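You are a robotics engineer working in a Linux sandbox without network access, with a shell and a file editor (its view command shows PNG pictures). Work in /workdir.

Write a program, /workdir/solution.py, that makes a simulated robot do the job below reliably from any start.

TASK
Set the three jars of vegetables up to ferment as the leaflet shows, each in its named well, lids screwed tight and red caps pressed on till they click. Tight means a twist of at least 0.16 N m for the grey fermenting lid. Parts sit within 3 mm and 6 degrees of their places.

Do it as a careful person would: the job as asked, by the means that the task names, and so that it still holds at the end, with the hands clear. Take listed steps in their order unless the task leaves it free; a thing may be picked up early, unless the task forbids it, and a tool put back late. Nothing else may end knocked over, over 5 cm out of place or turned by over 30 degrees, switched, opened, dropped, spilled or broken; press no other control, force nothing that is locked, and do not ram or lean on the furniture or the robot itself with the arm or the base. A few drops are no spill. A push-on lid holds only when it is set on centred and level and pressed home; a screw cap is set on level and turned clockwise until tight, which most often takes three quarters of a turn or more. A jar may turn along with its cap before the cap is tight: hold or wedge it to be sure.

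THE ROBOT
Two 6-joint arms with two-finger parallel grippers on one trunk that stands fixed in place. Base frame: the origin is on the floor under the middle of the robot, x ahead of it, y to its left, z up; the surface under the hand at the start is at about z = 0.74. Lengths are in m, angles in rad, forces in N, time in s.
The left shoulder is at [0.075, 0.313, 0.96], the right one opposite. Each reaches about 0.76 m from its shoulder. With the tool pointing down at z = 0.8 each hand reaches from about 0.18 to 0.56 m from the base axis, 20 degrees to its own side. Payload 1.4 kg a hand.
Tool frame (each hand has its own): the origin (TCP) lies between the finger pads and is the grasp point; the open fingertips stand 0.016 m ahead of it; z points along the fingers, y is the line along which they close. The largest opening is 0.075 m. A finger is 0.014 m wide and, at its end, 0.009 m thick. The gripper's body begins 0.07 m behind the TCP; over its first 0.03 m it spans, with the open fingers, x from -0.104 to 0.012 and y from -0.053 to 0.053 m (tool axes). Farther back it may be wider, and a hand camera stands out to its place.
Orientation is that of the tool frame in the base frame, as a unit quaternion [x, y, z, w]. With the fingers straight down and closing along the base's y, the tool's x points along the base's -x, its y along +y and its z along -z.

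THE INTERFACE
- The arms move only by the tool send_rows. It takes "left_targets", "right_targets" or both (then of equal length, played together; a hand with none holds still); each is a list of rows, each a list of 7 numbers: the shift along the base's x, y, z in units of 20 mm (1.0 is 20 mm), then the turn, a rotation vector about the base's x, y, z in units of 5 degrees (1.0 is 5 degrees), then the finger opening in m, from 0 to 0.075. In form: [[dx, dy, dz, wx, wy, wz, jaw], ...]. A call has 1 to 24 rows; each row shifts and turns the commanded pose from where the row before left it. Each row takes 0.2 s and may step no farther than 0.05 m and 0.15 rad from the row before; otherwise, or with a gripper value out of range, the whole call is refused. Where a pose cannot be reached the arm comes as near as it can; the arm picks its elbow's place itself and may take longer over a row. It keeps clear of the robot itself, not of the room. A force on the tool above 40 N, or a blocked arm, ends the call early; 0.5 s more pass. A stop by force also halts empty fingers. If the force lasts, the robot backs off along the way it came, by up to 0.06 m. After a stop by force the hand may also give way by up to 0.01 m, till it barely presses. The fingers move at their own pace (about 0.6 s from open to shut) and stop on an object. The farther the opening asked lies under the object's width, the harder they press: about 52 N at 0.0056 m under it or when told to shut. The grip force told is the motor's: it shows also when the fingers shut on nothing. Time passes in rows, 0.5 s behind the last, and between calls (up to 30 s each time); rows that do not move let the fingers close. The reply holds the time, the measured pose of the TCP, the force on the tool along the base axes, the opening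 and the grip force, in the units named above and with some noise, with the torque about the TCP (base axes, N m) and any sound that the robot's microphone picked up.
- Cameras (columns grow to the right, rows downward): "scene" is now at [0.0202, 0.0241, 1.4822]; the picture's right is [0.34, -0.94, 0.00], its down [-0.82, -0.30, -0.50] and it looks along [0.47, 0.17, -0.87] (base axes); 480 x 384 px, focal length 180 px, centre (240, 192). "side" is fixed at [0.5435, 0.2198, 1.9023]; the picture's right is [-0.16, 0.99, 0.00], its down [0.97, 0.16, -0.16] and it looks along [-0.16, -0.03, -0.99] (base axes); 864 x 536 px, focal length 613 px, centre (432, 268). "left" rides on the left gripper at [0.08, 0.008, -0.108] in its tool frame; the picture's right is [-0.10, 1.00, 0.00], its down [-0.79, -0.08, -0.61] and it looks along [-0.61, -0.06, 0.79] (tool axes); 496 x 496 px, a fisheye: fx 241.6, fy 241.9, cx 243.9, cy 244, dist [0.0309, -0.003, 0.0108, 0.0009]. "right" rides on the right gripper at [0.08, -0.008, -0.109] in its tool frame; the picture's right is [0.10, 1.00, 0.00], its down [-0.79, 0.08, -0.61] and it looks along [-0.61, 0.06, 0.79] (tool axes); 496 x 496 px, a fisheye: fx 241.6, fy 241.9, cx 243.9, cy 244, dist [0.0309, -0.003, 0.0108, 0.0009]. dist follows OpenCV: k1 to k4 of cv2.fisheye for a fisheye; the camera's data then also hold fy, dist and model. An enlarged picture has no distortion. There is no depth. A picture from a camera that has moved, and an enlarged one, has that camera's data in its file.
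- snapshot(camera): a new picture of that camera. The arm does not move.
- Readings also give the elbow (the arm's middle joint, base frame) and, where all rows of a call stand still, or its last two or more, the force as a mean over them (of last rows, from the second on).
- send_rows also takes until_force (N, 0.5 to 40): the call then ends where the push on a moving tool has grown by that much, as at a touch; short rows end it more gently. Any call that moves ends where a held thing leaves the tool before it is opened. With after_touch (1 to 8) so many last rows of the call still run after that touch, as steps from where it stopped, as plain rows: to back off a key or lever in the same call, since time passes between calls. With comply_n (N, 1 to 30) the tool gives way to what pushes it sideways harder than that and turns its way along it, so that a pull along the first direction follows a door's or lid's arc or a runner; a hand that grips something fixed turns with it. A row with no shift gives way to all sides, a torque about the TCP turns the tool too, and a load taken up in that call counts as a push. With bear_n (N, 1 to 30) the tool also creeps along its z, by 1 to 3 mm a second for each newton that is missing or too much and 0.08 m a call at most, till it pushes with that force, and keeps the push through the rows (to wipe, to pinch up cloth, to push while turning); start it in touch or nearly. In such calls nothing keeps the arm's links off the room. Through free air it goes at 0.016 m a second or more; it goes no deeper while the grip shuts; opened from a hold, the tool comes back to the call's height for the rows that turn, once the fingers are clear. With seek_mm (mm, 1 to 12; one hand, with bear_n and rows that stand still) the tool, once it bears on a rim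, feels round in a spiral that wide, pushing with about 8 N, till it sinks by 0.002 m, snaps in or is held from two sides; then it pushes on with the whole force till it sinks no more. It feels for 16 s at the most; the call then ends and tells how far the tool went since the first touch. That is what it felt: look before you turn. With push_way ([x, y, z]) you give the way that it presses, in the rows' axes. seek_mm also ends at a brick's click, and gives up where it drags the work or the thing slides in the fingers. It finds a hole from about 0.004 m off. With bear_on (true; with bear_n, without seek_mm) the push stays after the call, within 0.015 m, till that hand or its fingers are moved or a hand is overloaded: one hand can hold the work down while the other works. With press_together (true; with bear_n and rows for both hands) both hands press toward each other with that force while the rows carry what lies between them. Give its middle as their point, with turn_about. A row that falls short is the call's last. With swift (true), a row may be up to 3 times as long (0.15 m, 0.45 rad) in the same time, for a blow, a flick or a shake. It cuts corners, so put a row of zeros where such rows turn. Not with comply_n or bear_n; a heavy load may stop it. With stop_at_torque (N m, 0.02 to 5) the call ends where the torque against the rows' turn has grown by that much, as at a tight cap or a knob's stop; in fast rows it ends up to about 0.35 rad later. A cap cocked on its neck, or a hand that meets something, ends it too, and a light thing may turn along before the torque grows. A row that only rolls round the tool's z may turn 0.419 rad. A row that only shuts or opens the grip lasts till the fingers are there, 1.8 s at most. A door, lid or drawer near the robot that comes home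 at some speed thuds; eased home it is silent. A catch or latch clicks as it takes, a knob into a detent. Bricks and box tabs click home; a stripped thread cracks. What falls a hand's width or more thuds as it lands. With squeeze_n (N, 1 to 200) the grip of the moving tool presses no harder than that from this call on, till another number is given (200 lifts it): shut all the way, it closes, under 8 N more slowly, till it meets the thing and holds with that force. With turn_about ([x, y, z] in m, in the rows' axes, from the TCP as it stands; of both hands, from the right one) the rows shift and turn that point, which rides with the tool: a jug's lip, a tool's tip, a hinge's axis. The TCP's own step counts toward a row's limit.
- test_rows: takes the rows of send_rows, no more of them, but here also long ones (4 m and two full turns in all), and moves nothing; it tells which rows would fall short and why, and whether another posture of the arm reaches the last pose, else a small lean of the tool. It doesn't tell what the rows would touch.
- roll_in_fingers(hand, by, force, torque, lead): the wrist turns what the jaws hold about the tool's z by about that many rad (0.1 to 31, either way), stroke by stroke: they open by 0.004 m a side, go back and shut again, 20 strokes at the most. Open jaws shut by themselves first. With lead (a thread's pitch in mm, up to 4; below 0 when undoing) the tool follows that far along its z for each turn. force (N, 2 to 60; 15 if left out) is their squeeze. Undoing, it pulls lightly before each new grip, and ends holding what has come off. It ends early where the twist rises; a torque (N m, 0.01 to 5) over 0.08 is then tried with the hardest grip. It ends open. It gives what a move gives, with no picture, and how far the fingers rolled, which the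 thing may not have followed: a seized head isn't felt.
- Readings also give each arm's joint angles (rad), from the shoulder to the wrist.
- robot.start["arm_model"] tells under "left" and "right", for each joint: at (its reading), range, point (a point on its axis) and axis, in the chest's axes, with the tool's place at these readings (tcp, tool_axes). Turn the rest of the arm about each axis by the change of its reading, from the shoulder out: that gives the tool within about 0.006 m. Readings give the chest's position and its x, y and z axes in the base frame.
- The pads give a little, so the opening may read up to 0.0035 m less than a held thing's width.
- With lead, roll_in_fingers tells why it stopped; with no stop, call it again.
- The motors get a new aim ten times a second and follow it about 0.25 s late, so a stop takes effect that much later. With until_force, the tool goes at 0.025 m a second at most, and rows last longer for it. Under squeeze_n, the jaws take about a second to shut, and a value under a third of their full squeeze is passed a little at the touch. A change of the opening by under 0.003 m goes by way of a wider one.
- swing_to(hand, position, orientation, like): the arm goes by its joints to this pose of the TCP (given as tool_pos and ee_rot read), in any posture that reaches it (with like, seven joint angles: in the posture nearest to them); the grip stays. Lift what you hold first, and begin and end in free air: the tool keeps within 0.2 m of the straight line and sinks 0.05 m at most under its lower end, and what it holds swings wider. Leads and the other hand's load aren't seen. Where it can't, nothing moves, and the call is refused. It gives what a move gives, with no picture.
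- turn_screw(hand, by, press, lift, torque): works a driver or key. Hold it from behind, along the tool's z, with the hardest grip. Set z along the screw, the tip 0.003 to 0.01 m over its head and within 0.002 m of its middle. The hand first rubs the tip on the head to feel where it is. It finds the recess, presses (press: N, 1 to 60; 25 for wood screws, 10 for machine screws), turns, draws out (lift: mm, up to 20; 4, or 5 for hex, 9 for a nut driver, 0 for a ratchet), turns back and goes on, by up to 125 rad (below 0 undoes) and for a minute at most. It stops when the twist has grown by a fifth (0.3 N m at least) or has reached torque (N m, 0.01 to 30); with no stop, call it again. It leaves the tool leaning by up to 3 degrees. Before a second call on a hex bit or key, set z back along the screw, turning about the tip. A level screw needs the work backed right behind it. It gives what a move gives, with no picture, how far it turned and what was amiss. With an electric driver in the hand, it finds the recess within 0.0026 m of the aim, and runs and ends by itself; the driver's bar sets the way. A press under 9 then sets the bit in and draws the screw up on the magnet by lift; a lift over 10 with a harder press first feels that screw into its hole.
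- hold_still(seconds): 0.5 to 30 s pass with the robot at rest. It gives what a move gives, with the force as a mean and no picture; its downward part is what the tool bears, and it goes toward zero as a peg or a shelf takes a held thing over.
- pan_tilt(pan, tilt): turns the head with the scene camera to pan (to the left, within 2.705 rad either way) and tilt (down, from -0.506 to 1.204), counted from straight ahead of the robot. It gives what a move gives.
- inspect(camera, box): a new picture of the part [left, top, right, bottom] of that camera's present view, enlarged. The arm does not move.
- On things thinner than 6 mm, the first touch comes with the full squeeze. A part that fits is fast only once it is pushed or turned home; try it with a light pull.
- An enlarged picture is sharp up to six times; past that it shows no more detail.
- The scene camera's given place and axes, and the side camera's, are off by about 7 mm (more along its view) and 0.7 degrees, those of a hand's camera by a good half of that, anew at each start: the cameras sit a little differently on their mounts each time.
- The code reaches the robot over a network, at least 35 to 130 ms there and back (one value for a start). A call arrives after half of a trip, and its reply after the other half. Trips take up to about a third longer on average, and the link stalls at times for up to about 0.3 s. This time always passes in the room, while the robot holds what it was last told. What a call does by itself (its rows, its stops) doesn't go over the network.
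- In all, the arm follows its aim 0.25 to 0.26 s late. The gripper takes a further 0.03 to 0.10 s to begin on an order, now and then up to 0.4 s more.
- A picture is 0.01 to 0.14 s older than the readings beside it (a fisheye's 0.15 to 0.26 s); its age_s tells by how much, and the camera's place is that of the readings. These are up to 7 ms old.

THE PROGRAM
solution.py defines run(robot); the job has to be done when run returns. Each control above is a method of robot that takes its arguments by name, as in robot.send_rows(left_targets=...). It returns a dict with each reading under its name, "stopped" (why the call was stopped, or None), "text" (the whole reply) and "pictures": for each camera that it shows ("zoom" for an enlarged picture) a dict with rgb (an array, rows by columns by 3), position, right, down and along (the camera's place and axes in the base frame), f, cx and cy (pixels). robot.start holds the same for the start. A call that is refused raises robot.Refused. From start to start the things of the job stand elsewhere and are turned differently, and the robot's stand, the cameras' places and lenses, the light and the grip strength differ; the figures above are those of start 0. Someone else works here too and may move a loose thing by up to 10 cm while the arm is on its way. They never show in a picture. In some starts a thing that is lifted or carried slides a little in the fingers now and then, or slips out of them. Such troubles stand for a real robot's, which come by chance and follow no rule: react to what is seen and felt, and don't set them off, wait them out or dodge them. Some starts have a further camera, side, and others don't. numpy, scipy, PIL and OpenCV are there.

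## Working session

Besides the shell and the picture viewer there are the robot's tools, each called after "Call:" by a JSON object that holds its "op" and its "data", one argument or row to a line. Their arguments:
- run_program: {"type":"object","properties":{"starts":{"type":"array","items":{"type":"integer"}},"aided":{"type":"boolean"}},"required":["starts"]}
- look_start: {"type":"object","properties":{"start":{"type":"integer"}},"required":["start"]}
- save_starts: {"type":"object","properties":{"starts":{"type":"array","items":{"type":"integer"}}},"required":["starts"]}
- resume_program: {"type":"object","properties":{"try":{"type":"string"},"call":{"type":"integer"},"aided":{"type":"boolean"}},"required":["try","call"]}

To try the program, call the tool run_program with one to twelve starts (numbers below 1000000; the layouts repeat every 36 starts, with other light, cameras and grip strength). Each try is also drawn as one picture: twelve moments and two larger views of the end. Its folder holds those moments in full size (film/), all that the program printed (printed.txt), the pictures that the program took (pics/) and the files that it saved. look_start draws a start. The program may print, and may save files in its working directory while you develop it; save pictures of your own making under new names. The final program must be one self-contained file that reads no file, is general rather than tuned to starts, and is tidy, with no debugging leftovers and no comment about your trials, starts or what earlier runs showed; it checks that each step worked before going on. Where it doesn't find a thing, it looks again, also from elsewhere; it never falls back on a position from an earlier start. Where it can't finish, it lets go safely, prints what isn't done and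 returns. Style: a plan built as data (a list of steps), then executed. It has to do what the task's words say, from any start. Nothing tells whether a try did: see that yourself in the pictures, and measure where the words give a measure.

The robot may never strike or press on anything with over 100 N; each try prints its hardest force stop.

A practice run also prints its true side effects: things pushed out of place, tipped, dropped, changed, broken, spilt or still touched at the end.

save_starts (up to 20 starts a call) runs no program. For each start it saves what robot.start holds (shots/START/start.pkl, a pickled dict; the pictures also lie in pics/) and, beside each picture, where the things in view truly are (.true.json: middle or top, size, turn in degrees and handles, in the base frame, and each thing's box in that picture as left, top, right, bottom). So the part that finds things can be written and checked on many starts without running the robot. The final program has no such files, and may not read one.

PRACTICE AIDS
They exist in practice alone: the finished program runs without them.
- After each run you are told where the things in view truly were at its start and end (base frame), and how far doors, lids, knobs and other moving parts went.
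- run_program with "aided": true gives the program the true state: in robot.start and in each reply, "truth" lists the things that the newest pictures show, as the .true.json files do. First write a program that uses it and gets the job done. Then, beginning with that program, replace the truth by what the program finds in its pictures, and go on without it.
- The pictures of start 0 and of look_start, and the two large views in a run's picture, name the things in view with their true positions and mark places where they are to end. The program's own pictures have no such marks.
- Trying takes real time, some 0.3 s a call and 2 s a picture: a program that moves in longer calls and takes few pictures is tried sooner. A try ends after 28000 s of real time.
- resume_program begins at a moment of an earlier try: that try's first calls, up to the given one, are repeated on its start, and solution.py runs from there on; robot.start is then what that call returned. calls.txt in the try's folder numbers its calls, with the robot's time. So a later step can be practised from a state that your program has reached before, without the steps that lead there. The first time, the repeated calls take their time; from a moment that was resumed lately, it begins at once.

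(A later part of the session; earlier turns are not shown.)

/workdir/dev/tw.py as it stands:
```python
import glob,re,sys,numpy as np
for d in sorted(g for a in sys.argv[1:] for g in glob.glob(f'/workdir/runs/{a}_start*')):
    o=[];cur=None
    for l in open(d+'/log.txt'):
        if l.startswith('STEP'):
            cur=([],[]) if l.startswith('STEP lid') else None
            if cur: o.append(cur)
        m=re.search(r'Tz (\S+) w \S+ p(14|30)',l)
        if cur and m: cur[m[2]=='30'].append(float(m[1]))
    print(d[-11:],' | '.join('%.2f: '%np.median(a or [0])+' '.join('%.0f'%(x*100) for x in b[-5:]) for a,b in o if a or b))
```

Call:
{"op": "run_program", "data": {
  "starts": [396,397,398,399,400,401,405,408,411,415,417,425]
}}

```text
start 396: the program ran to its end; ended at 981 s after 562 calls; force stops 0; side effects: none; picture: runs/040_start396/film.png
truly, at the start (base frame, m): fermenting jar stand middle [0.338, 0.232, 0.754], turned -90.0 degrees; kraut jar middle [0.372, 0.684, 0.792], turned 65.0 degrees; stoneware weight middle [0.375, 0.594, 0.755], turned 148.0 degrees; clear airlock middle [0.309, -0.095, 0.774], turned 45.0 degrees; yellow airlock float middle [0.397, -0.249, 0.755], turned -13.0 degrees; beet jar middle [0.522, 0.399, 0.792], turned 68.0 degrees; stoneware weight middle [0.289, 0.529, 0.755], turned 125.0 degrees; clear airlock middle [0.316, -0.159, 0.774], turned 129.0 degrees; yellow airlock float middle [0.432, 0.127, 0.755], turned -102.0 degrees; carrot jar middle [0.642, 0.575, 0.792], turned 41.0 degrees; stoneware weight middle [0.468, 0.557, 0.755], turned 64.0 degrees; clear airlock middle [0.573, -0.242, 0.774], turned -21.0 degrees; yellow airlock float middle [0.588, -0.035, 0.755], turned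 -3.0 degrees; grey fermenting lid middle [0.413, 0.455, 0.754], turned 118.0 degrees; red airlock cap middle [0.383, -0.057, 0.746], turned -39.0 degrees; grey fermenting lid middle [0.499, 0.284, 0.754], turned -137.0 degrees
truly, at the end (base frame, m): fermenting jar stand middle [0.338, 0.232, 0.754], turned -90.0 degrees; kraut jar middle [0.336, 0.334, 0.802], turned -17.0 degrees; stoneware weight middle [0.336, 0.135, 0.837], turned 44.0 degrees; clear airlock middle [0.336, 0.334, 0.889], turned 111.0 degrees; yellow airlock float middle [0.337, 0.132, 0.895], turned 35.0 degrees; beet jar middle [0.338, 0.233, 0.802], turned 16.0 degrees; stoneware weight middle [0.337, 0.233, 0.837], turned 40.0 degrees; clear airlock middle [0.338, 0.234, 0.889], turned 177.0 degrees; yellow airlock float middle [0.337, 0.334, 0.895], turned -63.0 degrees; carrot jar middle [0.336, 0.134, 0.802], turned 33.0 degrees; stoneware weight middle [0.336, 0.335, 0.837], turned 2.0 degrees; clear airlock middle [0.337, 0.134, 0.889], turned 30.0 degrees; yellow airlock float middle [0.338, 0.233, 0.895], turned 17.0 degrees; grey fermenting lid middle [0.336, 0.134, 0.856], turned 36.0 degrees; red airlock cap middle [0.336, 0.334, 0.92], turned 17.0 degrees; grey fermenting lid middle [0.338, 0.233, 0.856], turned -175.0 degrees
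undone 0

start 397: the program ran to its end; ended at 1051 s after 608 calls; force stops 0; side effects: none; picture: runs/040_start397/film.png
truly, at the start (base frame, m): fermenting jar stand middle [0.37, 0.265, 0.754], turned -90.0 degrees; kraut jar middle [0.449, 0.627, 0.792], turned 95.0 degrees; stoneware weight middle [0.424, 0.702, 0.755], turned -159.0 degrees; clear airlock middle [0.657, -0.016, 0.774], turned -82.0 degrees; yellow airlock float middle [0.49, 0.318, 0.755], turned 17.0 degrees; beet jar middle [0.383, 0.525, 0.792], turned 171.0 degrees; stoneware weight middle [0.291, 0.534, 0.755], turned 131.0 degrees; clear airlock middle [0.4, -0.2, 0.774], turned 3.0 degrees; yellow airlock float middle [0.468, -0.134, 0.755], turned -5.0 degrees; carrot jar middle [0.539, 0.713, 0.792], turned 138.0 degrees; stoneware weight middle [0.348, 0.642, 0.755], turned -25.0 degrees; clear airlock middle [0.342, -0.116, 0.774], turned 47.0 degrees; yellow airlock float middle [0.566, -0.199, 0.755], turned 170.0 degrees; grey fermenting lid middle [0.492, 0.444, 0.754], turned 9.0 degrees; red airlock cap middle [0.469, 0.251, 0.746], turned -18.0 degrees; grey fermenting lid middle [0.601, 0.603, 0.754], turned -46.0 degrees
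truly, at the end (base frame, m): fermenting jar stand middle [0.37, 0.265, 0.754], turned -90.0 degrees; kraut jar middle [0.368, 0.366, 0.802], turned 34.0 degrees; stoneware weight middle [0.368, 0.168, 0.837], turned 101.0 degrees; clear airlock middle [0.369, 0.167, 0.889], turned -55.0 degrees; yellow airlock float middle [0.369, 0.366, 0.895], turned 27.0 degrees; beet jar middle [0.369, 0.267, 0.802], turned 97.0 degrees; stoneware weight middle [0.369, 0.268, 0.837], turned 52.0 degrees; clear airlock middle [0.369, 0.267, 0.889], turned 58.0 degrees; yellow airlock float middle [0.368, 0.266, 0.895], turned 42.0 degrees; carrot jar middle [0.369, 0.167, 0.802], turned 75.0 degrees; stoneware weight middle [0.367, 0.367, 0.837], turned -97.0 degrees; clear airlock middle [0.368, 0.366, 0.889], turned 115.0 degrees; yellow airlock float middle [0.37, 0.168, 0.895], turned -143.0 degrees; grey fermenting lid middle [0.368, 0.366, 0.856], turned -16.0 degrees; red airlock cap middle [0.369, 0.267, 0.92], turned 43.0 degrees; grey fermenting lid middle [0.369, 0.167, 0.856], turned -128.0 degrees
undone 0

start 398: the program ran to its end; ended at 1600 s after 950 calls; force stops 0; side effects: none; picture: runs/040_start398/film.png
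truly, at the start (base frame, m): fermenting jar stand middle [0.317, 0.197, 0.754], turned -92.0 degrees; kraut jar middle [0.445, 0.501, 0.792], turned -134.0 degrees; stoneware weight middle [0.418, 0.619, 0.755], turned -17.0 degrees; clear airlock middle [0.561, -0.223, 0.774], turned 111.0 degrees; yellow airlock float middle [0.234, 0.207, 0.755], turned -167.0 degrees; beet jar middle [0.533, 0.493, 0.792], turned -176.0 degrees; stoneware weight middle [0.64, 0.567, 0.755], turned 136.0 degrees; clear airlock middle [0.327, -0.274, 0.774], turned 175.0 degrees; yellow airlock float middle [0.409, -0.004, 0.755], turned 115.0 degrees; carrot jar middle [0.257, 0.587, 0.792], turned 81.0 degrees; stoneware weight middle [0.337, 0.424, 0.755], turned 76.0 degrees; clear airlock middle [0.27, -0.191, 0.774], turned -90.0 degrees; yellow airlock float middle [0.26, 0.012, 0.755], turned 112.0 degrees; grey fermenting lid middle [0.449, 0.281, 0.754], turned -73.0 degrees; red airlock cap middle [0.307, -0.063, 0.746], turned -65.0 degrees; grey fermenting lid middle [0.426, 0.195, 0.754], turned 85.0 degrees
truly, at the end (base frame, m): fermenting jar stand middle [0.317, 0.197, 0.754], turned -92.0 degrees; kraut jar middle [0.32, 0.296, 0.802], turned 160.0 degrees; stoneware weight middle [0.315, 0.199, 0.837], turned -108.0 degrees; clear airlock middle [0.313, 0.098, 0.889], turned 154.0 degrees; yellow airlock float middle [0.321, 0.296, 0.895], turned -163.0 degrees; beet jar middle [0.316, 0.199, 0.802], turned 117.0 degrees; stoneware weight middle [0.313, 0.098, 0.837], turned 52.0 degrees; clear airlock middle [0.316, 0.199, 0.889], turned -121.0 degrees; yellow airlock float middle [0.314, 0.097, 0.895], turned 101.0 degrees; carrot jar middle [0.313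, 0.098, 0.802], turned -60.0 degrees; stoneware weight middle [0.321, 0.297, 0.837], turned 7.0 degrees; clear airlock middle [0.32, 0.296, 0.889], turned -26.0 degrees; yellow airlock float middle [0.317, 0.199, 0.895], turned 160.0 degrees; grey fermenting lid middle [0.32, 0.296, 0.856], turned -139.0 degrees; red airlock cap middle [0.32, 0.296, 0.92], turned -14.0 degrees; grey fermenting lid middle [0.316, 0.199, 0.856], turned 89.0 degrees
undone 0

start 399: the program ran to its end; ended at 1000 s after 578 calls; force stops 0; side effects: none; picture: runs/040_start399/film.png
truly, at the start (base frame, m): fermenting jar stand middle [0.317, 0.125, 0.754], turned -89.0 degrees; kraut jar middle [0.331, 0.601, 0.792], turned 139.0 degrees; stoneware weight middle [0.398, 0.396, 0.755], turned 26.0 degrees; clear airlock middle [0.264, -0.323, 0.774], turned -114.0 degrees; yellow airlock float middle [0.642, -0.121, 0.755], turned -20.0 degrees; beet jar middle [0.283, 0.511, 0.792], turned -2.0 degrees; stoneware weight middle [0.248, 0.35, 0.755], turned -6.0 degrees; clear airlock middle [0.511, -0.363, 0.774], turned 25.0 degrees; yellow airlock float middle [0.591, -0.159, 0.755], turned -63.0 degrees; carrot jar middle [0.607, 0.459, 0.792], turned 26.0 degrees; stoneware weight middle [0.51, 0.545, 0.755], turned 119.0 degrees; clear airlock middle [0.271, -0.217, 0.774], turned -17.0 degrees; yellow airlock float middle [0.539, -0.155, 0.755], turned 67.0 degrees; grey fermenting lid middle [0.486, 0.412, 0.754], turned 8.0 degrees; red airlock cap middle [0.346, -0.075, 0.746], turned 91.0 degrees; grey fermenting lid middle [0.456, 0.125, 0.754], turned 84.0 degrees
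truly, at the end (base frame, m): fermenting jar stand middle [0.317, 0.126, 0.754], turned -89.0 degrees; kraut jar middle [0.316, 0.227, 0.802], turned 46.0 degrees; stoneware weight middle [0.316, 0.227, 0.837], turned -34.0 degrees; clear airlock middle [0.317, 0.026, 0.889], turned -85.0 degrees; yellow airlock float middle [0.318, 0.026, 0.895], turned -30.0 degrees; beet jar middle [0.317, 0.127, 0.802], turned -106.0 degrees; stoneware weight middle [0.318, 0.027, 0.837], turned -168.0 degrees; clear airlock middle [0.318, 0.127, 0.889], turned 92.0 degrees; yellow airlock float middle [0.318, 0.126, 0.895], turned -19.0 degrees; carrot jar middle [0.317, 0.026, 0.802], turned -62.0 degrees; stoneware weight middle [0.318, 0.126, 0.837], turned 31.0 degrees; clear airlock middle [0.316, 0.227, 0.889], turned 34.0 degrees; yellow airlock float middle [0.318, 0.226, 0.895], turned 117.0 degrees; grey fermenting lid middle [0.316, 0.227, 0.856], turned -49.0 degrees; red airlock cap middle [0.318, 0.127, 0.92], turned 95.0 degrees; grey fermenting lid middle [0.317, 0.127, 0.856], turned 54.0 degrees
undone 0

start 400: the program ran to its end; ended at 1030 s after 622 calls; force stops 0; side effects: none; picture: runs/040_start400/film.png
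truly, at the start (base frame, m): fermenting jar stand middle [0.37, 0.165, 0.754], turned -90.0 degrees; kraut jar middle [0.462, 0.512, 0.792], turned 173.0 degrees; stoneware weight middle [0.372, 0.364, 0.755], turned 78.0 degrees; clear airlock middle [0.529, 0.026, 0.774], turned -43.0 degrees; yellow airlock float middle [0.302, -0.2, 0.755], turned -74.0 degrees; beet jar middle [0.476, 0.401, 0.792], turned 146.0 degrees; stoneware weight middle [0.278, 0.228, 0.755], turned 104.0 degrees; clear airlock middle [0.7, -0.104, 0.774], turned 41.0 degrees; yellow airlock float middle [0.386, -0.285, 0.755], turned -19.0 degrees; carrot jar middle [0.384, 0.607, 0.792], turned 141.0 degrees; stoneware weight middle [0.358, 0.465, 0.755], turned -120.0 degrees; clear airlock middle [0.628, -0.128, 0.774], turned 144.0 degrees; yellow airlock float middle [0.465, -0.187, 0.755], turned 137.0 degrees; grey fermenting lid middle [0.588, 0.46, 0.754], turned -177.0 degrees; red airlock cap middle [0.356, -0.048, 0.746], turned -8.0 degrees; grey fermenting lid middle [0.473, 0.142, 0.754], turned -109.0 degrees
truly, at the end (base frame, m): fermenting jar stand middle [0.37, 0.165, 0.754], turned -90.0 degrees; kraut jar middle [0.369, 0.267, 0.802], turned 107.0 degrees; stoneware weight middle [0.367, 0.166, 0.837], turned 18.0 degrees; clear airlock middle [0.369, 0.267, 0.889], turned -19.0 degrees; yellow airlock float middle [0.369, 0.267, 0.895], turned -17.0 degrees; beet jar middle [0.368, 0.165, 0.802], turned 76.0 degrees; stoneware weight middle [0.368, 0.068, 0.837], turned 127.0 degrees; clear airlock middle [0.369, 0.067, 0.889], turned 38.0 degrees; yellow airlock float middle [0.368, 0.166, 0.895], turned 35.0 degrees; carrot jar middle [0.369, 0.067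, 0.802], turned 29.0 degrees; stoneware weight middle [0.369, 0.267, 0.837], turned 175.0 degrees; clear airlock middle [0.368, 0.165, 0.889], turned -176.0 degrees; yellow airlock float middle [0.369, 0.066, 0.895], turned 172.0 degrees; grey fermenting lid middle [0.369, 0.067, 0.856], turned 100.0 degrees; red airlock cap middle [0.368, 0.165, 0.92], turned 18.0 degrees; grey fermenting lid middle [0.368, 0.165, 0.856], turned -99.0 degrees
undone 0

start 401: the program ran to its end; ended at 1106 s after 625 calls; force stops 0; side effects: none; picture: runs/040_start401/film.png
truly, at the start (base frame, m): fermenting jar stand middle [0.359, 0.192, 0.754], turned -89.0 degrees; kraut jar middle [0.3, 0.587, 0.792], turned 154.0 degrees; stoneware weight middle [0.293, 0.463, 0.755], turned 65.0 degrees; clear airlock middle [0.395, -0.081, 0.757], turned -98.0 degrees; yellow airlock float middle [0.388, -0.121, 0.755], turned 95.0 degrees; beet jar middle [0.53, 0.641, 0.792], turned 72.0 degrees; stoneware weight middle [0.371, 0.685, 0.755], turned -158.0 degrees; clear airlock middle [0.407, -0.272, 0.774], turned 39.0 degrees; yellow airlock float middle [0.248, -0.121, 0.755], turned 175.0 degrees; carrot jar middle [0.412, 0.533, 0.792], turned 104.0 degrees; stoneware weight middle [0.292, 0.388, 0.755], turned -153.0 degrees; clear airlock middle [0.311, -0.171, 0.774], turned -158.0 degrees; yellow airlock float middle [0.517, -0.267, 0.755], turned 55.0 degrees; grey fermenting lid middle [0.413, 0.41, 0.754], turned -54.0 degrees; red airlock cap middle [0.262, 0.056, 0.746], turned -11.0 degrees; grey fermenting lid middle [0.479, 0.192, 0.754], turned 34.0 degrees
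truly, at the end (base frame, m): fermenting jar stand middle [0.359, 0.192, 0.754], turned -89.0 degrees; kraut jar middle [0.355, 0.293, 0.802], turned 73.0 degrees; stoneware weight middle [0.357, 0.195, 0.837], turned -14.0 degrees; clear airlock middle [0.36, 0.094, 0.889], turned -134.0 degrees; yellow airlock float middle [0.355, 0.293, 0.895], turned 146.0 degrees; beet jar middle [0.357, 0.194, 0.802], turned 12.0 degrees; stoneware weight middle [0.355, 0.293, 0.837], turned 127.0 degrees; clear airlock middle [0.357, 0.194, 0.889], turned 120.0 degrees; yellow airlock float middle [0.358, 0.193, 0.895], turned -138.0 degrees; carrot jar middle [0.36, 0.094, 0.802], turned -11.0 degrees; stoneware weight middle [0.359, 0.095, 0.837], turned 90.0 degrees; clear airlock middle [0.355, 0.293, 0.889], turned -97.0 degrees; yellow airlock float middle [0.362, 0.094, 0.895], turned 108.0 degrees; grey fermenting lid middle [0.355, 0.293, 0.856], turned -95.0 degrees; red airlock cap middle [0.355, 0.293, 0.92], turned 46.0 degrees; grey fermenting lid middle [0.36, 0.094, 0.856], turned 15.0 degrees
undone 0

start 405: the program ran to its end; ended at 1268 s after 715 calls; force stops 0; side effects: none; picture: runs/040_start405/film.png
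truly, at the start (base frame, m): fermenting jar stand middle [0.482, 0.117, 0.754], turned -89.0 degrees; kraut jar middle [0.748, 0.387, 0.792], turned 84.0 degrees; stoneware weight middle [0.388, 0.282, 0.755], turned 90.0 degrees; clear airlock middle [0.607, 0.147, 0.774], turned -28.0 degrees; yellow airlock float middle [0.576, 0.096, 0.755], turned 84.0 degrees; beet jar middle [0.536, 0.366, 0.792], turned -84.0 degrees; stoneware weight middle [0.579, 0.275, 0.755], turned -59.0 degrees; clear airlock middle [0.797, -0.182, 0.774], turned -80.0 degrees; yellow airlock float middle [0.527, -0.22, 0.755], turned 117.0 degrees; carrot jar middle [0.632, 0.375, 0.792], turned 86.0 degrees; stoneware weight middle [0.419, 0.592, 0.755], turned -129.0 degrees; clear airlock middle [0.578, -0.399, 0.774], turned 151.0 degrees; yellow airlock float middle [0.392, -0.327, 0.755], turned 135.0 degrees; grey fermenting lid middle [0.518, 0.586, 0.754], turned 103.0 degrees; red airlock cap middle [0.733, -0.185, 0.746], turned 105.0 degrees; grey fermenting lid middle [0.476, -0.14, 0.754], turned -14.0 degrees
truly, at the end (base frame, m): fermenting jar stand middle [0.482, 0.117, 0.754], turned -89.0 degrees; kraut jar middle [0.48, 0.217, 0.802], turned 29.0 degrees; stoneware weight middle [0.481, 0.015, 0.837], turned 7.0 degrees; clear airlock middle [0.481, 0.119, 0.889], turned -42.0 degrees; yellow airlock float middle [0.48, 0.119, 0.895], turned 142.0 degrees; beet jar middle [0.481, 0.119, 0.802], turned -149.0 degrees; stoneware weight middle [0.479, 0.218, 0.837], turned -87.0 degrees; clear airlock middle [0.479, 0.217, 0.889], turned -22.0 degrees; yellow airlock float middle [0.481, 0.216, 0.895], turned 177.0 degrees; carrot jar middle [0.482,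 0.016, 0.802], turned -8.0 degrees; stoneware weight middle [0.48, 0.12, 0.837], turned 140.0 degrees; clear airlock middle [0.482, 0.016, 0.889], turned -159.0 degrees; yellow airlock float middle [0.483, 0.015, 0.895], turned 178.0 degrees; grey fermenting lid middle [0.48, 0.217, 0.856], turned 34.0 degrees; red airlock cap middle [0.481, 0.119, 0.92], turned 145.0 degrees; grey fermenting lid middle [0.481, 0.119, 0.856], turned -10.0 degrees
undone 0

start 408: the program ran to its end; ended at 1116 s after 638 calls; force stops 0; side effects: none; picture: runs/040_start408/film.png
truly, at the start (base frame, m): fermenting jar stand middle [0.397, 0.183, 0.754], turned -69.0 degrees; kraut jar middle [0.678, 0.562, 0.792], turned 103.0 degrees; stoneware weight middle [0.433, 0.447, 0.755], turned -96.0 degrees; clear airlock middle [0.569, -0.011, 0.774], turned 93.0 degrees; yellow airlock float middle [0.347, -0.284, 0.755], turned -101.0 degrees; beet jar middle [0.505, 0.44, 0.792], turned -99.0 degrees; stoneware weight middle [0.487, 0.622, 0.755], turned -82.0 degrees; clear airlock middle [0.378, -0.128, 0.774], turned -175.0 degrees; yellow airlock float middle [0.558, 0.098, 0.755], turned -65.0 degrees; carrot jar middle [0.593, 0.394, 0.792], turned 1.0 degrees; stoneware weight middle [0.417, 0.382, 0.755], turned -176.0 degrees; clear airlock middle [0.44, -0.113, 0.774], turned 75.0 degrees; yellow airlock float middle [0.426, -0.236, 0.755], turned 113.0 degrees; grey fermenting lid middle [0.415, 0.541, 0.754], turned -113.0 degrees; red airlock cap middle [0.579, 0.197, 0.746], turned -160.0 degrees; grey fermenting lid middle [0.783, 0.373, 0.754], turned 28.0 degrees
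truly, at the end (base frame, m): fermenting jar stand middle [0.397, 0.183, 0.754], turned -69.0 degrees; kraut jar middle [0.362, 0.275, 0.802], turned 4.0 degrees; stoneware weight middle [0.36, 0.275, 0.837], turned -148.0 degrees; clear airlock middle [0.43, 0.09, 0.889], turned 79.0 degrees; yellow airlock float middle [0.429, 0.091, 0.895], turned -64.0 degrees; beet jar middle [0.397, 0.182, 0.802], turned 168.0 degrees; stoneware weight middle [0.43, 0.091, 0.837], turned -179.0 degrees; clear airlock middle [0.362, 0.275, 0.889], turned -134.0 degrees; yellow airlock float middle [0.363, 0.276, 0.895], turned -48.0 degrees; carrot jar middle [0.43, 0.09, 0.802], turned -69.0 degrees; stoneware weight middle [0.397, 0.18, 0.837], turned 96.0 degrees; clear airlock middle [0.397, 0.182, 0.889], turned 110.0 degrees; yellow airlock float middle [0.398, 0.182, 0.895], turned 180.0 degrees; grey fermenting lid middle [0.362, 0.275, 0.856], turned -178.0 degrees; red airlock cap middle [0.362, 0.275, 0.92], turned -153.0 degrees; grey fermenting lid middle [0.43, 0.09, 0.856], turned -31.0 degrees
undone 0

start 411: the program ran to its end; ended at 1223 s after 686 calls; force stops 0; side effects: none; picture: runs/040_start411/film.png
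truly, at the start (base frame, m): fermenting jar stand middle [0.424, 0.257, 0.754], turned -92.0 degrees; kraut jar middle [0.416, 0.545, 0.792], turned -159.0 degrees; stoneware weight middle [0.41, 0.467, 0.755], turned -93.0 degrees; clear airlock middle [0.697, -0.043, 0.774], turned -133.0 degrees; yellow airlock float middle [0.585, -0.177, 0.755], turned -121.0 degrees; beet jar middle [0.576, 0.465, 0.792], turned 150.0 degrees; stoneware weight middle [0.492, 0.527, 0.755], turned -2.0 degrees; clear airlock middle [0.713, -0.17, 0.774], turned -147.0 degrees; yellow airlock float middle [0.639, -0.129, 0.755], turned 24.0 degrees; carrot jar middle [0.763, 0.562, 0.792], turned -21.0 degrees; stoneware weight middle [0.452, 0.669, 0.755], turned -156.0 degrees; clear airlock middle [0.353, -0.008, 0.774], turned -138.0 degrees; yellow airlock float middle [0.398, 0.056, 0.755], turned -171.0 degrees; grey fermenting lid middle [0.557, 0.353, 0.754], turned -20.0 degrees; red airlock cap middle [0.33, 0.242, 0.746], turned 73.0 degrees; grey fermenting lid middle [0.53, 0.181, 0.754], turned -153.0 degrees
truly, at the end (base frame, m): fermenting jar stand middle [0.423, 0.257, 0.754], turned -92.0 degrees; kraut jar middle [0.425, 0.358, 0.802], turned 150.0 degrees; stoneware weight middle [0.424, 0.359, 0.837], turned -135.0 degrees; clear airlock middle [0.418, 0.159, 0.889], turned -92.0 degrees; yellow airlock float middle [0.425, 0.26, 0.895], turned -85.0 degrees; beet jar middle [0.424, 0.259, 0.802], turned 99.0 degrees; stoneware weight middle [0.423, 0.259, 0.837], turned -63.0 degrees; clear airlock middle [0.424, 0.259, 0.889], turned -82.0 degrees; yellow airlock float middle [0.419, 0.159, 0.895], turned 74.0 degrees; carrot jar middle [0.418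, 0.159, 0.802], turned -80.0 degrees; stoneware weight middle [0.417, 0.16, 0.837], turned 115.0 degrees; clear airlock middle [0.425, 0.358, 0.889], turned -82.0 degrees; yellow airlock float middle [0.426, 0.358, 0.895], turned -125.0 degrees; grey fermenting lid middle [0.424, 0.259, 0.856], turned -103.0 degrees; red airlock cap middle [0.424, 0.259, 0.92], turned -175.0 degrees; grey fermenting lid middle [0.418, 0.159, 0.856], turned 114.0 degrees
undone 0

start 415: the program ran to its end; ended at 1082 s after 637 calls; force stops 0; side effects: none; picture: runs/040_start415/film.png
truly, at the start (base frame, m): fermenting jar stand middle [0.349, 0.26, 0.754], turned -84.0 degrees; kraut jar middle [0.52, 0.509, 0.792], turned 72.0 degrees; stoneware weight middle [0.375, 0.587, 0.755], turned -23.0 degrees; clear airlock middle [0.33, -0.185, 0.774], turned 84.0 degrees; yellow airlock float middle [0.371, -0.102, 0.755], turned 37.0 degrees; beet jar middle [0.498, 0.646, 0.792], turned -60.0 degrees; stoneware weight middle [0.345, 0.513, 0.755], turned 164.0 degrees; clear airlock middle [0.571, -0.24, 0.774], turned 172.0 degrees; yellow airlock float middle [0.288, -0.115, 0.755], turned -151.0 degrees; carrot jar middle [0.67, 0.568, 0.792], turned -104.0 degrees; stoneware weight middle [0.262, 0.603, 0.755], turned 34.0 degrees; clear airlock middle [0.421, -0.12, 0.774], turned 177.0 degrees; yellow airlock float middle [0.317, -0.232, 0.755], turned -3.0 degrees; grey fermenting lid middle [0.479, 0.349, 0.754], turned 99.0 degrees; red airlock cap middle [0.342, -0.035, 0.746], turned 24.0 degrees; grey fermenting lid middle [0.46, 0.138, 0.754], turned -98.0 degrees
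truly, at the end (base frame, m): fermenting jar stand middle [0.35, 0.26, 0.754], turned -84.0 degrees; kraut jar middle [0.338, 0.359, 0.802], turned 39.0 degrees; stoneware weight middle [0.349, 0.262, 0.837], turned -100.0 degrees; clear airlock middle [0.338, 0.359, 0.889], turned 155.0 degrees; yellow airlock float middle [0.34, 0.36, 0.895], turned 86.0 degrees; beet jar middle [0.349, 0.261, 0.802], turned -135.0 degrees; stoneware weight middle [0.361, 0.162, 0.837], turned 53.0 degrees; clear airlock middle [0.36, 0.161, 0.889], turned -136.0 degrees; yellow airlock float middle [0.349, 0.26, 0.895], turned -99.0 degrees; carrot jar middle [0.361, 0.162, 0.802], turned -148.0 degrees; stoneware weight middle [0.336, 0.359, 0.837], turned -33.0 degrees; clear airlock middle [0.349, 0.26, 0.889], turned -142.0 degrees; yellow airlock float middle [0.36, 0.162, 0.895], turned 34.0 degrees; grey fermenting lid middle [0.349, 0.261, 0.856], turned 43.0 degrees; red airlock cap middle [0.338, 0.359, 0.92], turned 87.0 degrees; grey fermenting lid middle [0.361, 0.162, 0.856], turned 167.0 degrees
undone 0

start 417: the program ran to its end; ended at 1022 s after 617 calls; force stops 0; side effects: none; picture: runs/040_start417/film.png
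truly, at the start (base frame, m): fermenting jar stand middle [0.442, 0.263, 0.754], turned -90.0 degrees; kraut jar middle [0.455, 0.489, 0.792], turned 110.0 degrees; stoneware weight middle [0.365, 0.467, 0.755], turned 14.0 degrees; clear airlock middle [0.507, -0.095, 0.774], turned 134.0 degrees; yellow airlock float middle [0.345, 0.262, 0.755], turned -44.0 degrees; beet jar middle [0.493, 0.609, 0.792], turned -41.0 degrees; stoneware weight middle [0.417, 0.765, 0.755], turned 171.0 degrees; clear airlock middle [0.524, 0.071, 0.774], turned 14.0 degrees; yellow airlock float middle [0.567, 0.291, 0.755], turned 25.0 degrees; carrot jar middle [0.725, 0.607, 0.792], turned -159.0 degrees; stoneware weight middle [0.577, 0.429, 0.755], turned -85.0 degrees; clear airlock middle [0.498, -0.257, 0.774], turned 82.0 degrees; yellow airlock float middle [0.399, -0.046, 0.755], turned 137.0 degrees; grey fermenting lid middle [0.391, 0.592, 0.754], turned -142.0 degrees; red airlock cap middle [0.346, 0.053, 0.746], turned -162.0 degrees; grey fermenting lid middle [0.444, 0.036, 0.754], turned -10.0 degrees
truly, at the end (base frame, m): fermenting jar stand middle [0.442, 0.263, 0.754], turned -90.0 degrees; kraut jar middle [0.442, 0.361, 0.802], turned 69.0 degrees; stoneware weight middle [0.441, 0.361, 0.837], turned -37.0 degrees; clear airlock middle [0.443, 0.264, 0.889], turned 178.0 degrees; yellow airlock float middle [0.44, 0.165, 0.895], turned -56.0 degrees; beet jar middle [0.443, 0.264, 0.802], turned -115.0 degrees; stoneware weight middle [0.439, 0.166, 0.837], turned 77.0 degrees; clear airlock middle [0.442, 0.361, 0.889], turned 49.0 degrees; yellow airlock float middle [0.445, 0.264, 0.895], turned 35.0 degrees; carrot jar middle [0.44,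 0.165, 0.802], turned 124.0 degrees; stoneware weight middle [0.442, 0.265, 0.837], turned -115.0 degrees; clear airlock middle [0.44, 0.165, 0.889], turned 135.0 degrees; yellow airlock float middle [0.442, 0.361, 0.895], turned 170.0 degrees; grey fermenting lid middle [0.442, 0.361, 0.856], turned 155.0 degrees; red airlock cap middle [0.442, 0.361, 0.92], turned -111.0 degrees; grey fermenting lid middle [0.443, 0.264, 0.856], turned -50.0 degrees
undone 0

start 425: the program ran to its end; ended at 968 s after 561 calls; force stops 0; side effects: none; picture: runs/040_start425/film.png
truly, at the start (base frame, m): fermenting jar stand middle [0.292, 0.189, 0.754], turned -72.0 degrees; kraut jar middle [0.52, 0.601, 0.792], turned -128.0 degrees; stoneware weight middle [0.47, 0.338, 0.755], turned -99.0 degrees; clear airlock middle [0.519, -0.294, 0.774], turned 163.0 degrees; yellow airlock float middle [0.258, -0.024, 0.755], turned -169.0 degrees; beet jar middle [0.359, 0.455, 0.792], turned -101.0 degrees; stoneware weight middle [0.304, 0.533, 0.755], turned 156.0 degrees; clear airlock middle [0.597, -0.09, 0.774], turned -158.0 degrees; yellow airlock float middle [0.456, -0.026, 0.755], turned -125.0 degrees; carrot jar middle [0.613, 0.456, 0.792], turned 34.0 degrees; stoneware weight middle [0.268, 0.611, 0.755], turned -81.0 degrees; clear airlock middle [0.245, -0.247, 0.774], turned -173.0 degrees; yellow airlock float middle [0.374, -0.164, 0.755], turned 86.0 degrees; grey fermenting lid middle [0.455, 0.265, 0.754], turned -90.0 degrees; red airlock cap middle [0.283, -0.08, 0.746], turned 106.0 degrees; grey fermenting lid middle [0.474, 0.163, 0.754], turned -24.0 degrees
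truly, at the end (base frame, m): fermenting jar stand middle [0.292, 0.189, 0.754], turned -72.0 degrees; kraut jar middle [0.263, 0.284, 0.802], turned 100.0 degrees; stoneware weight middle [0.263, 0.284, 0.837], turned -142.0 degrees; clear airlock middle [0.291, 0.19, 0.889], turned -132.0 degrees; yellow airlock float middle [0.264, 0.283, 0.895], turned -116.0 degrees; beet jar middle [0.291, 0.19, 0.802], turned 179.0 degrees; stoneware weight middle [0.29, 0.19, 0.837], turned 60.0 degrees; clear airlock middle [0.323, 0.094, 0.889], turned -153.0 degrees; yellow airlock float middle [0.292, 0.189, 0.895], turned -95.0 degrees; carrot jar middle [0.323, 0.094, 0.802], turned -45.0 degrees; stoneware weight middle [0.322, 0.093, 0.837], turned 158.0 degrees; clear airlock middle [0.263, 0.284, 0.889], turned -137.0 degrees; yellow airlock float middle [0.324, 0.092, 0.895], turned 130.0 degrees; grey fermenting lid middle [0.263, 0.284, 0.856], turned -158.0 degrees; red airlock cap middle [0.263, 0.284, 0.92], turned 161.0 degrees; grey fermenting lid middle [0.291, 0.19, 0.856], turned -59.0 degrees
undone 0
```

```bash
cd /workdir/dev; python sm.py 040 2>&1 | cut -c1-260; python tw.py 040 2>&1 | cut -c1-200
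```

```text
== 040_start396
   float carrot  try 0 call 445 | Moved('the float sits 2.7 mm aside, 0.2 mm high and leans 1 degrees') at ['fit:2403', 'check_seat:2101']
   END kraut jar est[-1.1 1.7 0.6]
   END beet weight est[0.9 -0.3 -2.6]
   END carrot jar est[-1.4 1.6 0.8] | float est[0.7 -2.2 0.1]
   UNDONE [] calls 562 cpu 113 wall 1016
== 040_start397
   lid beet  try 0 call 201 | Trouble('one airlock is not where it was') at ['fit:2382', 'fetch:2374', 'pick:2128', 'reach_for:2117', 'check_loose:2051']
   END carrot weight est[-1.1 6.0 -0.8]
   UNDONE [] calls 608 cpu 128 wall 1091
== 040_start398
   make room  try 0 call 14 | Trouble('one airlock is not where it was') at ['make_room:2255', 'relocate:2157', 'pick:2128', 'reach_for:2117', 'check_loose:2051']
   lid kraut  try 0 call 225 | Trouble('the lid does not go onto the jar') at ['fit:2397', 'lower_in:2281']
   lid kraut  try 1 call 266 | Hindered('the left arm does not reach') at ['fit:2397', 'lower_in:2271', 'settle:1393', 'glide:1374', 'line_to:1369']
   lid kraut  try 2 call 299 | Trouble('the lid does not go onto the jar') at ['fit:2397', 'lower_in:2281']
   lid kraut  try 3 call 358 | Trouble('the lid does not go onto the jar') at ['fit:2397', 'lower_in:2281']
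   lid kraut  try 4 call 408 | Trouble('the lid does not go onto the jar') at ['fit:2397', 'lower_in:2281']
   END kraut weight est[0.9 -0.6 -2.5]
   UNDONE [] calls 950 cpu 212 wall 1727
== 040_start399
   UNDONE [] calls 578 cpu 120 wall 1053
== 040_start400
      TEXT 273 stopped in row 9 (left hand): the held thing left the tool; the commanded pose is now the measured one
   lid carrot  try 0 call 260 | Hindered('the left arm was stopped: stopped in row 9 (left hand): the held thing left the tool; the commanded pose is now the measured one') at ['fit:2395', 'go_over:1994', 'travel:1360', 'dri
      LOSE lid [593.5 375.9 853.8]
   airlock kraut  try 0 call 352 | Trouble('one airlock is not where it was') at ['fit:2382', 'fetch:2374', 'pick:2128', 'reach_for:2117', 'check_loose:2051']
   UNDONE [] calls 622 cpu 140 wall 1105
== 040_start401
      SURVEY missing ['airlock']
      LOSE float [518.6 -266.2 754.9]
   float carrot  try 0 call 466 | Moved('the float is not where it was') at ['fit:2382', 'fetch:2374', 'pick:2128', 'reach_for:2117', 'check_loose:2047']
      TEXT 557 heard: thud
      TEXT 557 stopped in row 14 (left hand): the held thing left the tool; the commanded pose is now the measured one
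   cap beet  try 0 call 525 | Hindered('the left arm was stopped: stopped in row 14 (left hand): the held thing left the tool; the commanded pose is now the measured one') at ['fit:2395', 'go_over:1994', 'travel:1360', 'dr
      LOSE cap [293.0 -47.7 959.2]
   END beet jar est[-1.6 1.5 0.6]
   END carrot jar est[-1.6 1.8 0.9] | float est[2.1 0.2 -0.1]
   UNDONE [] calls 625 cpu 147 wall 1112
== 040_start405
      LOSE jar [528.4 362.5 792.6]
   jar beet  try 0 call 96 | Moved('the jar is not where it was') at ['fit:2382', 'fetch:2374', 'pick:2128', 'reach_for:2117', 'check_loose:2047']
   END kraut jar est[1.0 -3.0 3.0] | lid est[6.7 -2.1 -2.4]
   UNDONE [] calls 715 cpu 157 wall 1274
== 040_start408
   END kraut float est[1.7 -0.4 -6.6]
   UNDONE [] calls 638 cpu 132 wall 1133
== 040_start411
   END kraut jar est[-1.3 1.7 0.7]
   END carrot jar est[-1.7 1.8 0.9]
   UNDONE [] calls 686 cpu 147 wall 1205
== 040_start415
   lid kraut  try 0 call 187 | Trouble('one airlock is not where it was') at ['fit:2382', 'fetch:2374', 'pick:2128', 'reach_for:2117', 'check_loose:2051']
   UNDONE [] calls 637 cpu 139 wall 1151
== 040_start417
   END beet jar est[1.1 1.7 0.7]
   UNDONE [] calls 617 cpu 138 wall 1091
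== 040_start425
      LOSE float [372.6 -166.1 754.9]
   float carrot  try 0 call 443 | Moved('the float is not where it was') at ['fit:2382', 'fetch:2374', 'pick:2128', 'reach_for:2117', 'check_loose:2047']
   END kraut jar est[2.0 -0.8 0.6]
   UNDONE [] calls 561 cpu 119 wall 1031
40_start396 0.05: 6 19 41 36 | 0.07: 8 31 34 | 0.06: 6 32 39
40_start397 0.08: 13 38 38 | 0.07: 5 34 34 | 0.06: 5 32 32
40_start398 0.06: 4 11 46 38 | 0.06: 8 30 32 | 0.07: 9 26 39 38
40_start399 0.07: 3 28 52 | 0.07: 5 30 50 | 0.07: 6 34 43
40_start400 0.04: 14 37 40 | 0.05: 16 41 45 | 0.04: 11 32 38
40_start401 0.07: 6 30 48 | 0.08: 6 31 35 | 0.06: 12 27 42 43
40_start405 0.07: 4 34 36 | 0.08: 6 33 36 | 0.08: 9 23 36 31
40_start408 0.07: 4 37 35 | 0.08: 6 29 38 38 | 0.06: 10 31 36
40_start411 0.07: 6 35 36 | 0.06: 9 32 38 | 0.08: 13 30 35
40_start415 0.06: 9 33 32 | 0.06: 10 34 33 | 0.05: 5 29 34 45
40_start417 0.07: 11 31 55 | 0.07: 10 41 42 | 0.07: 14 32 39
40_start425 0.05: 10 34 41 | 0.06: 8 27 58 | 0.04: 9 34 43
```

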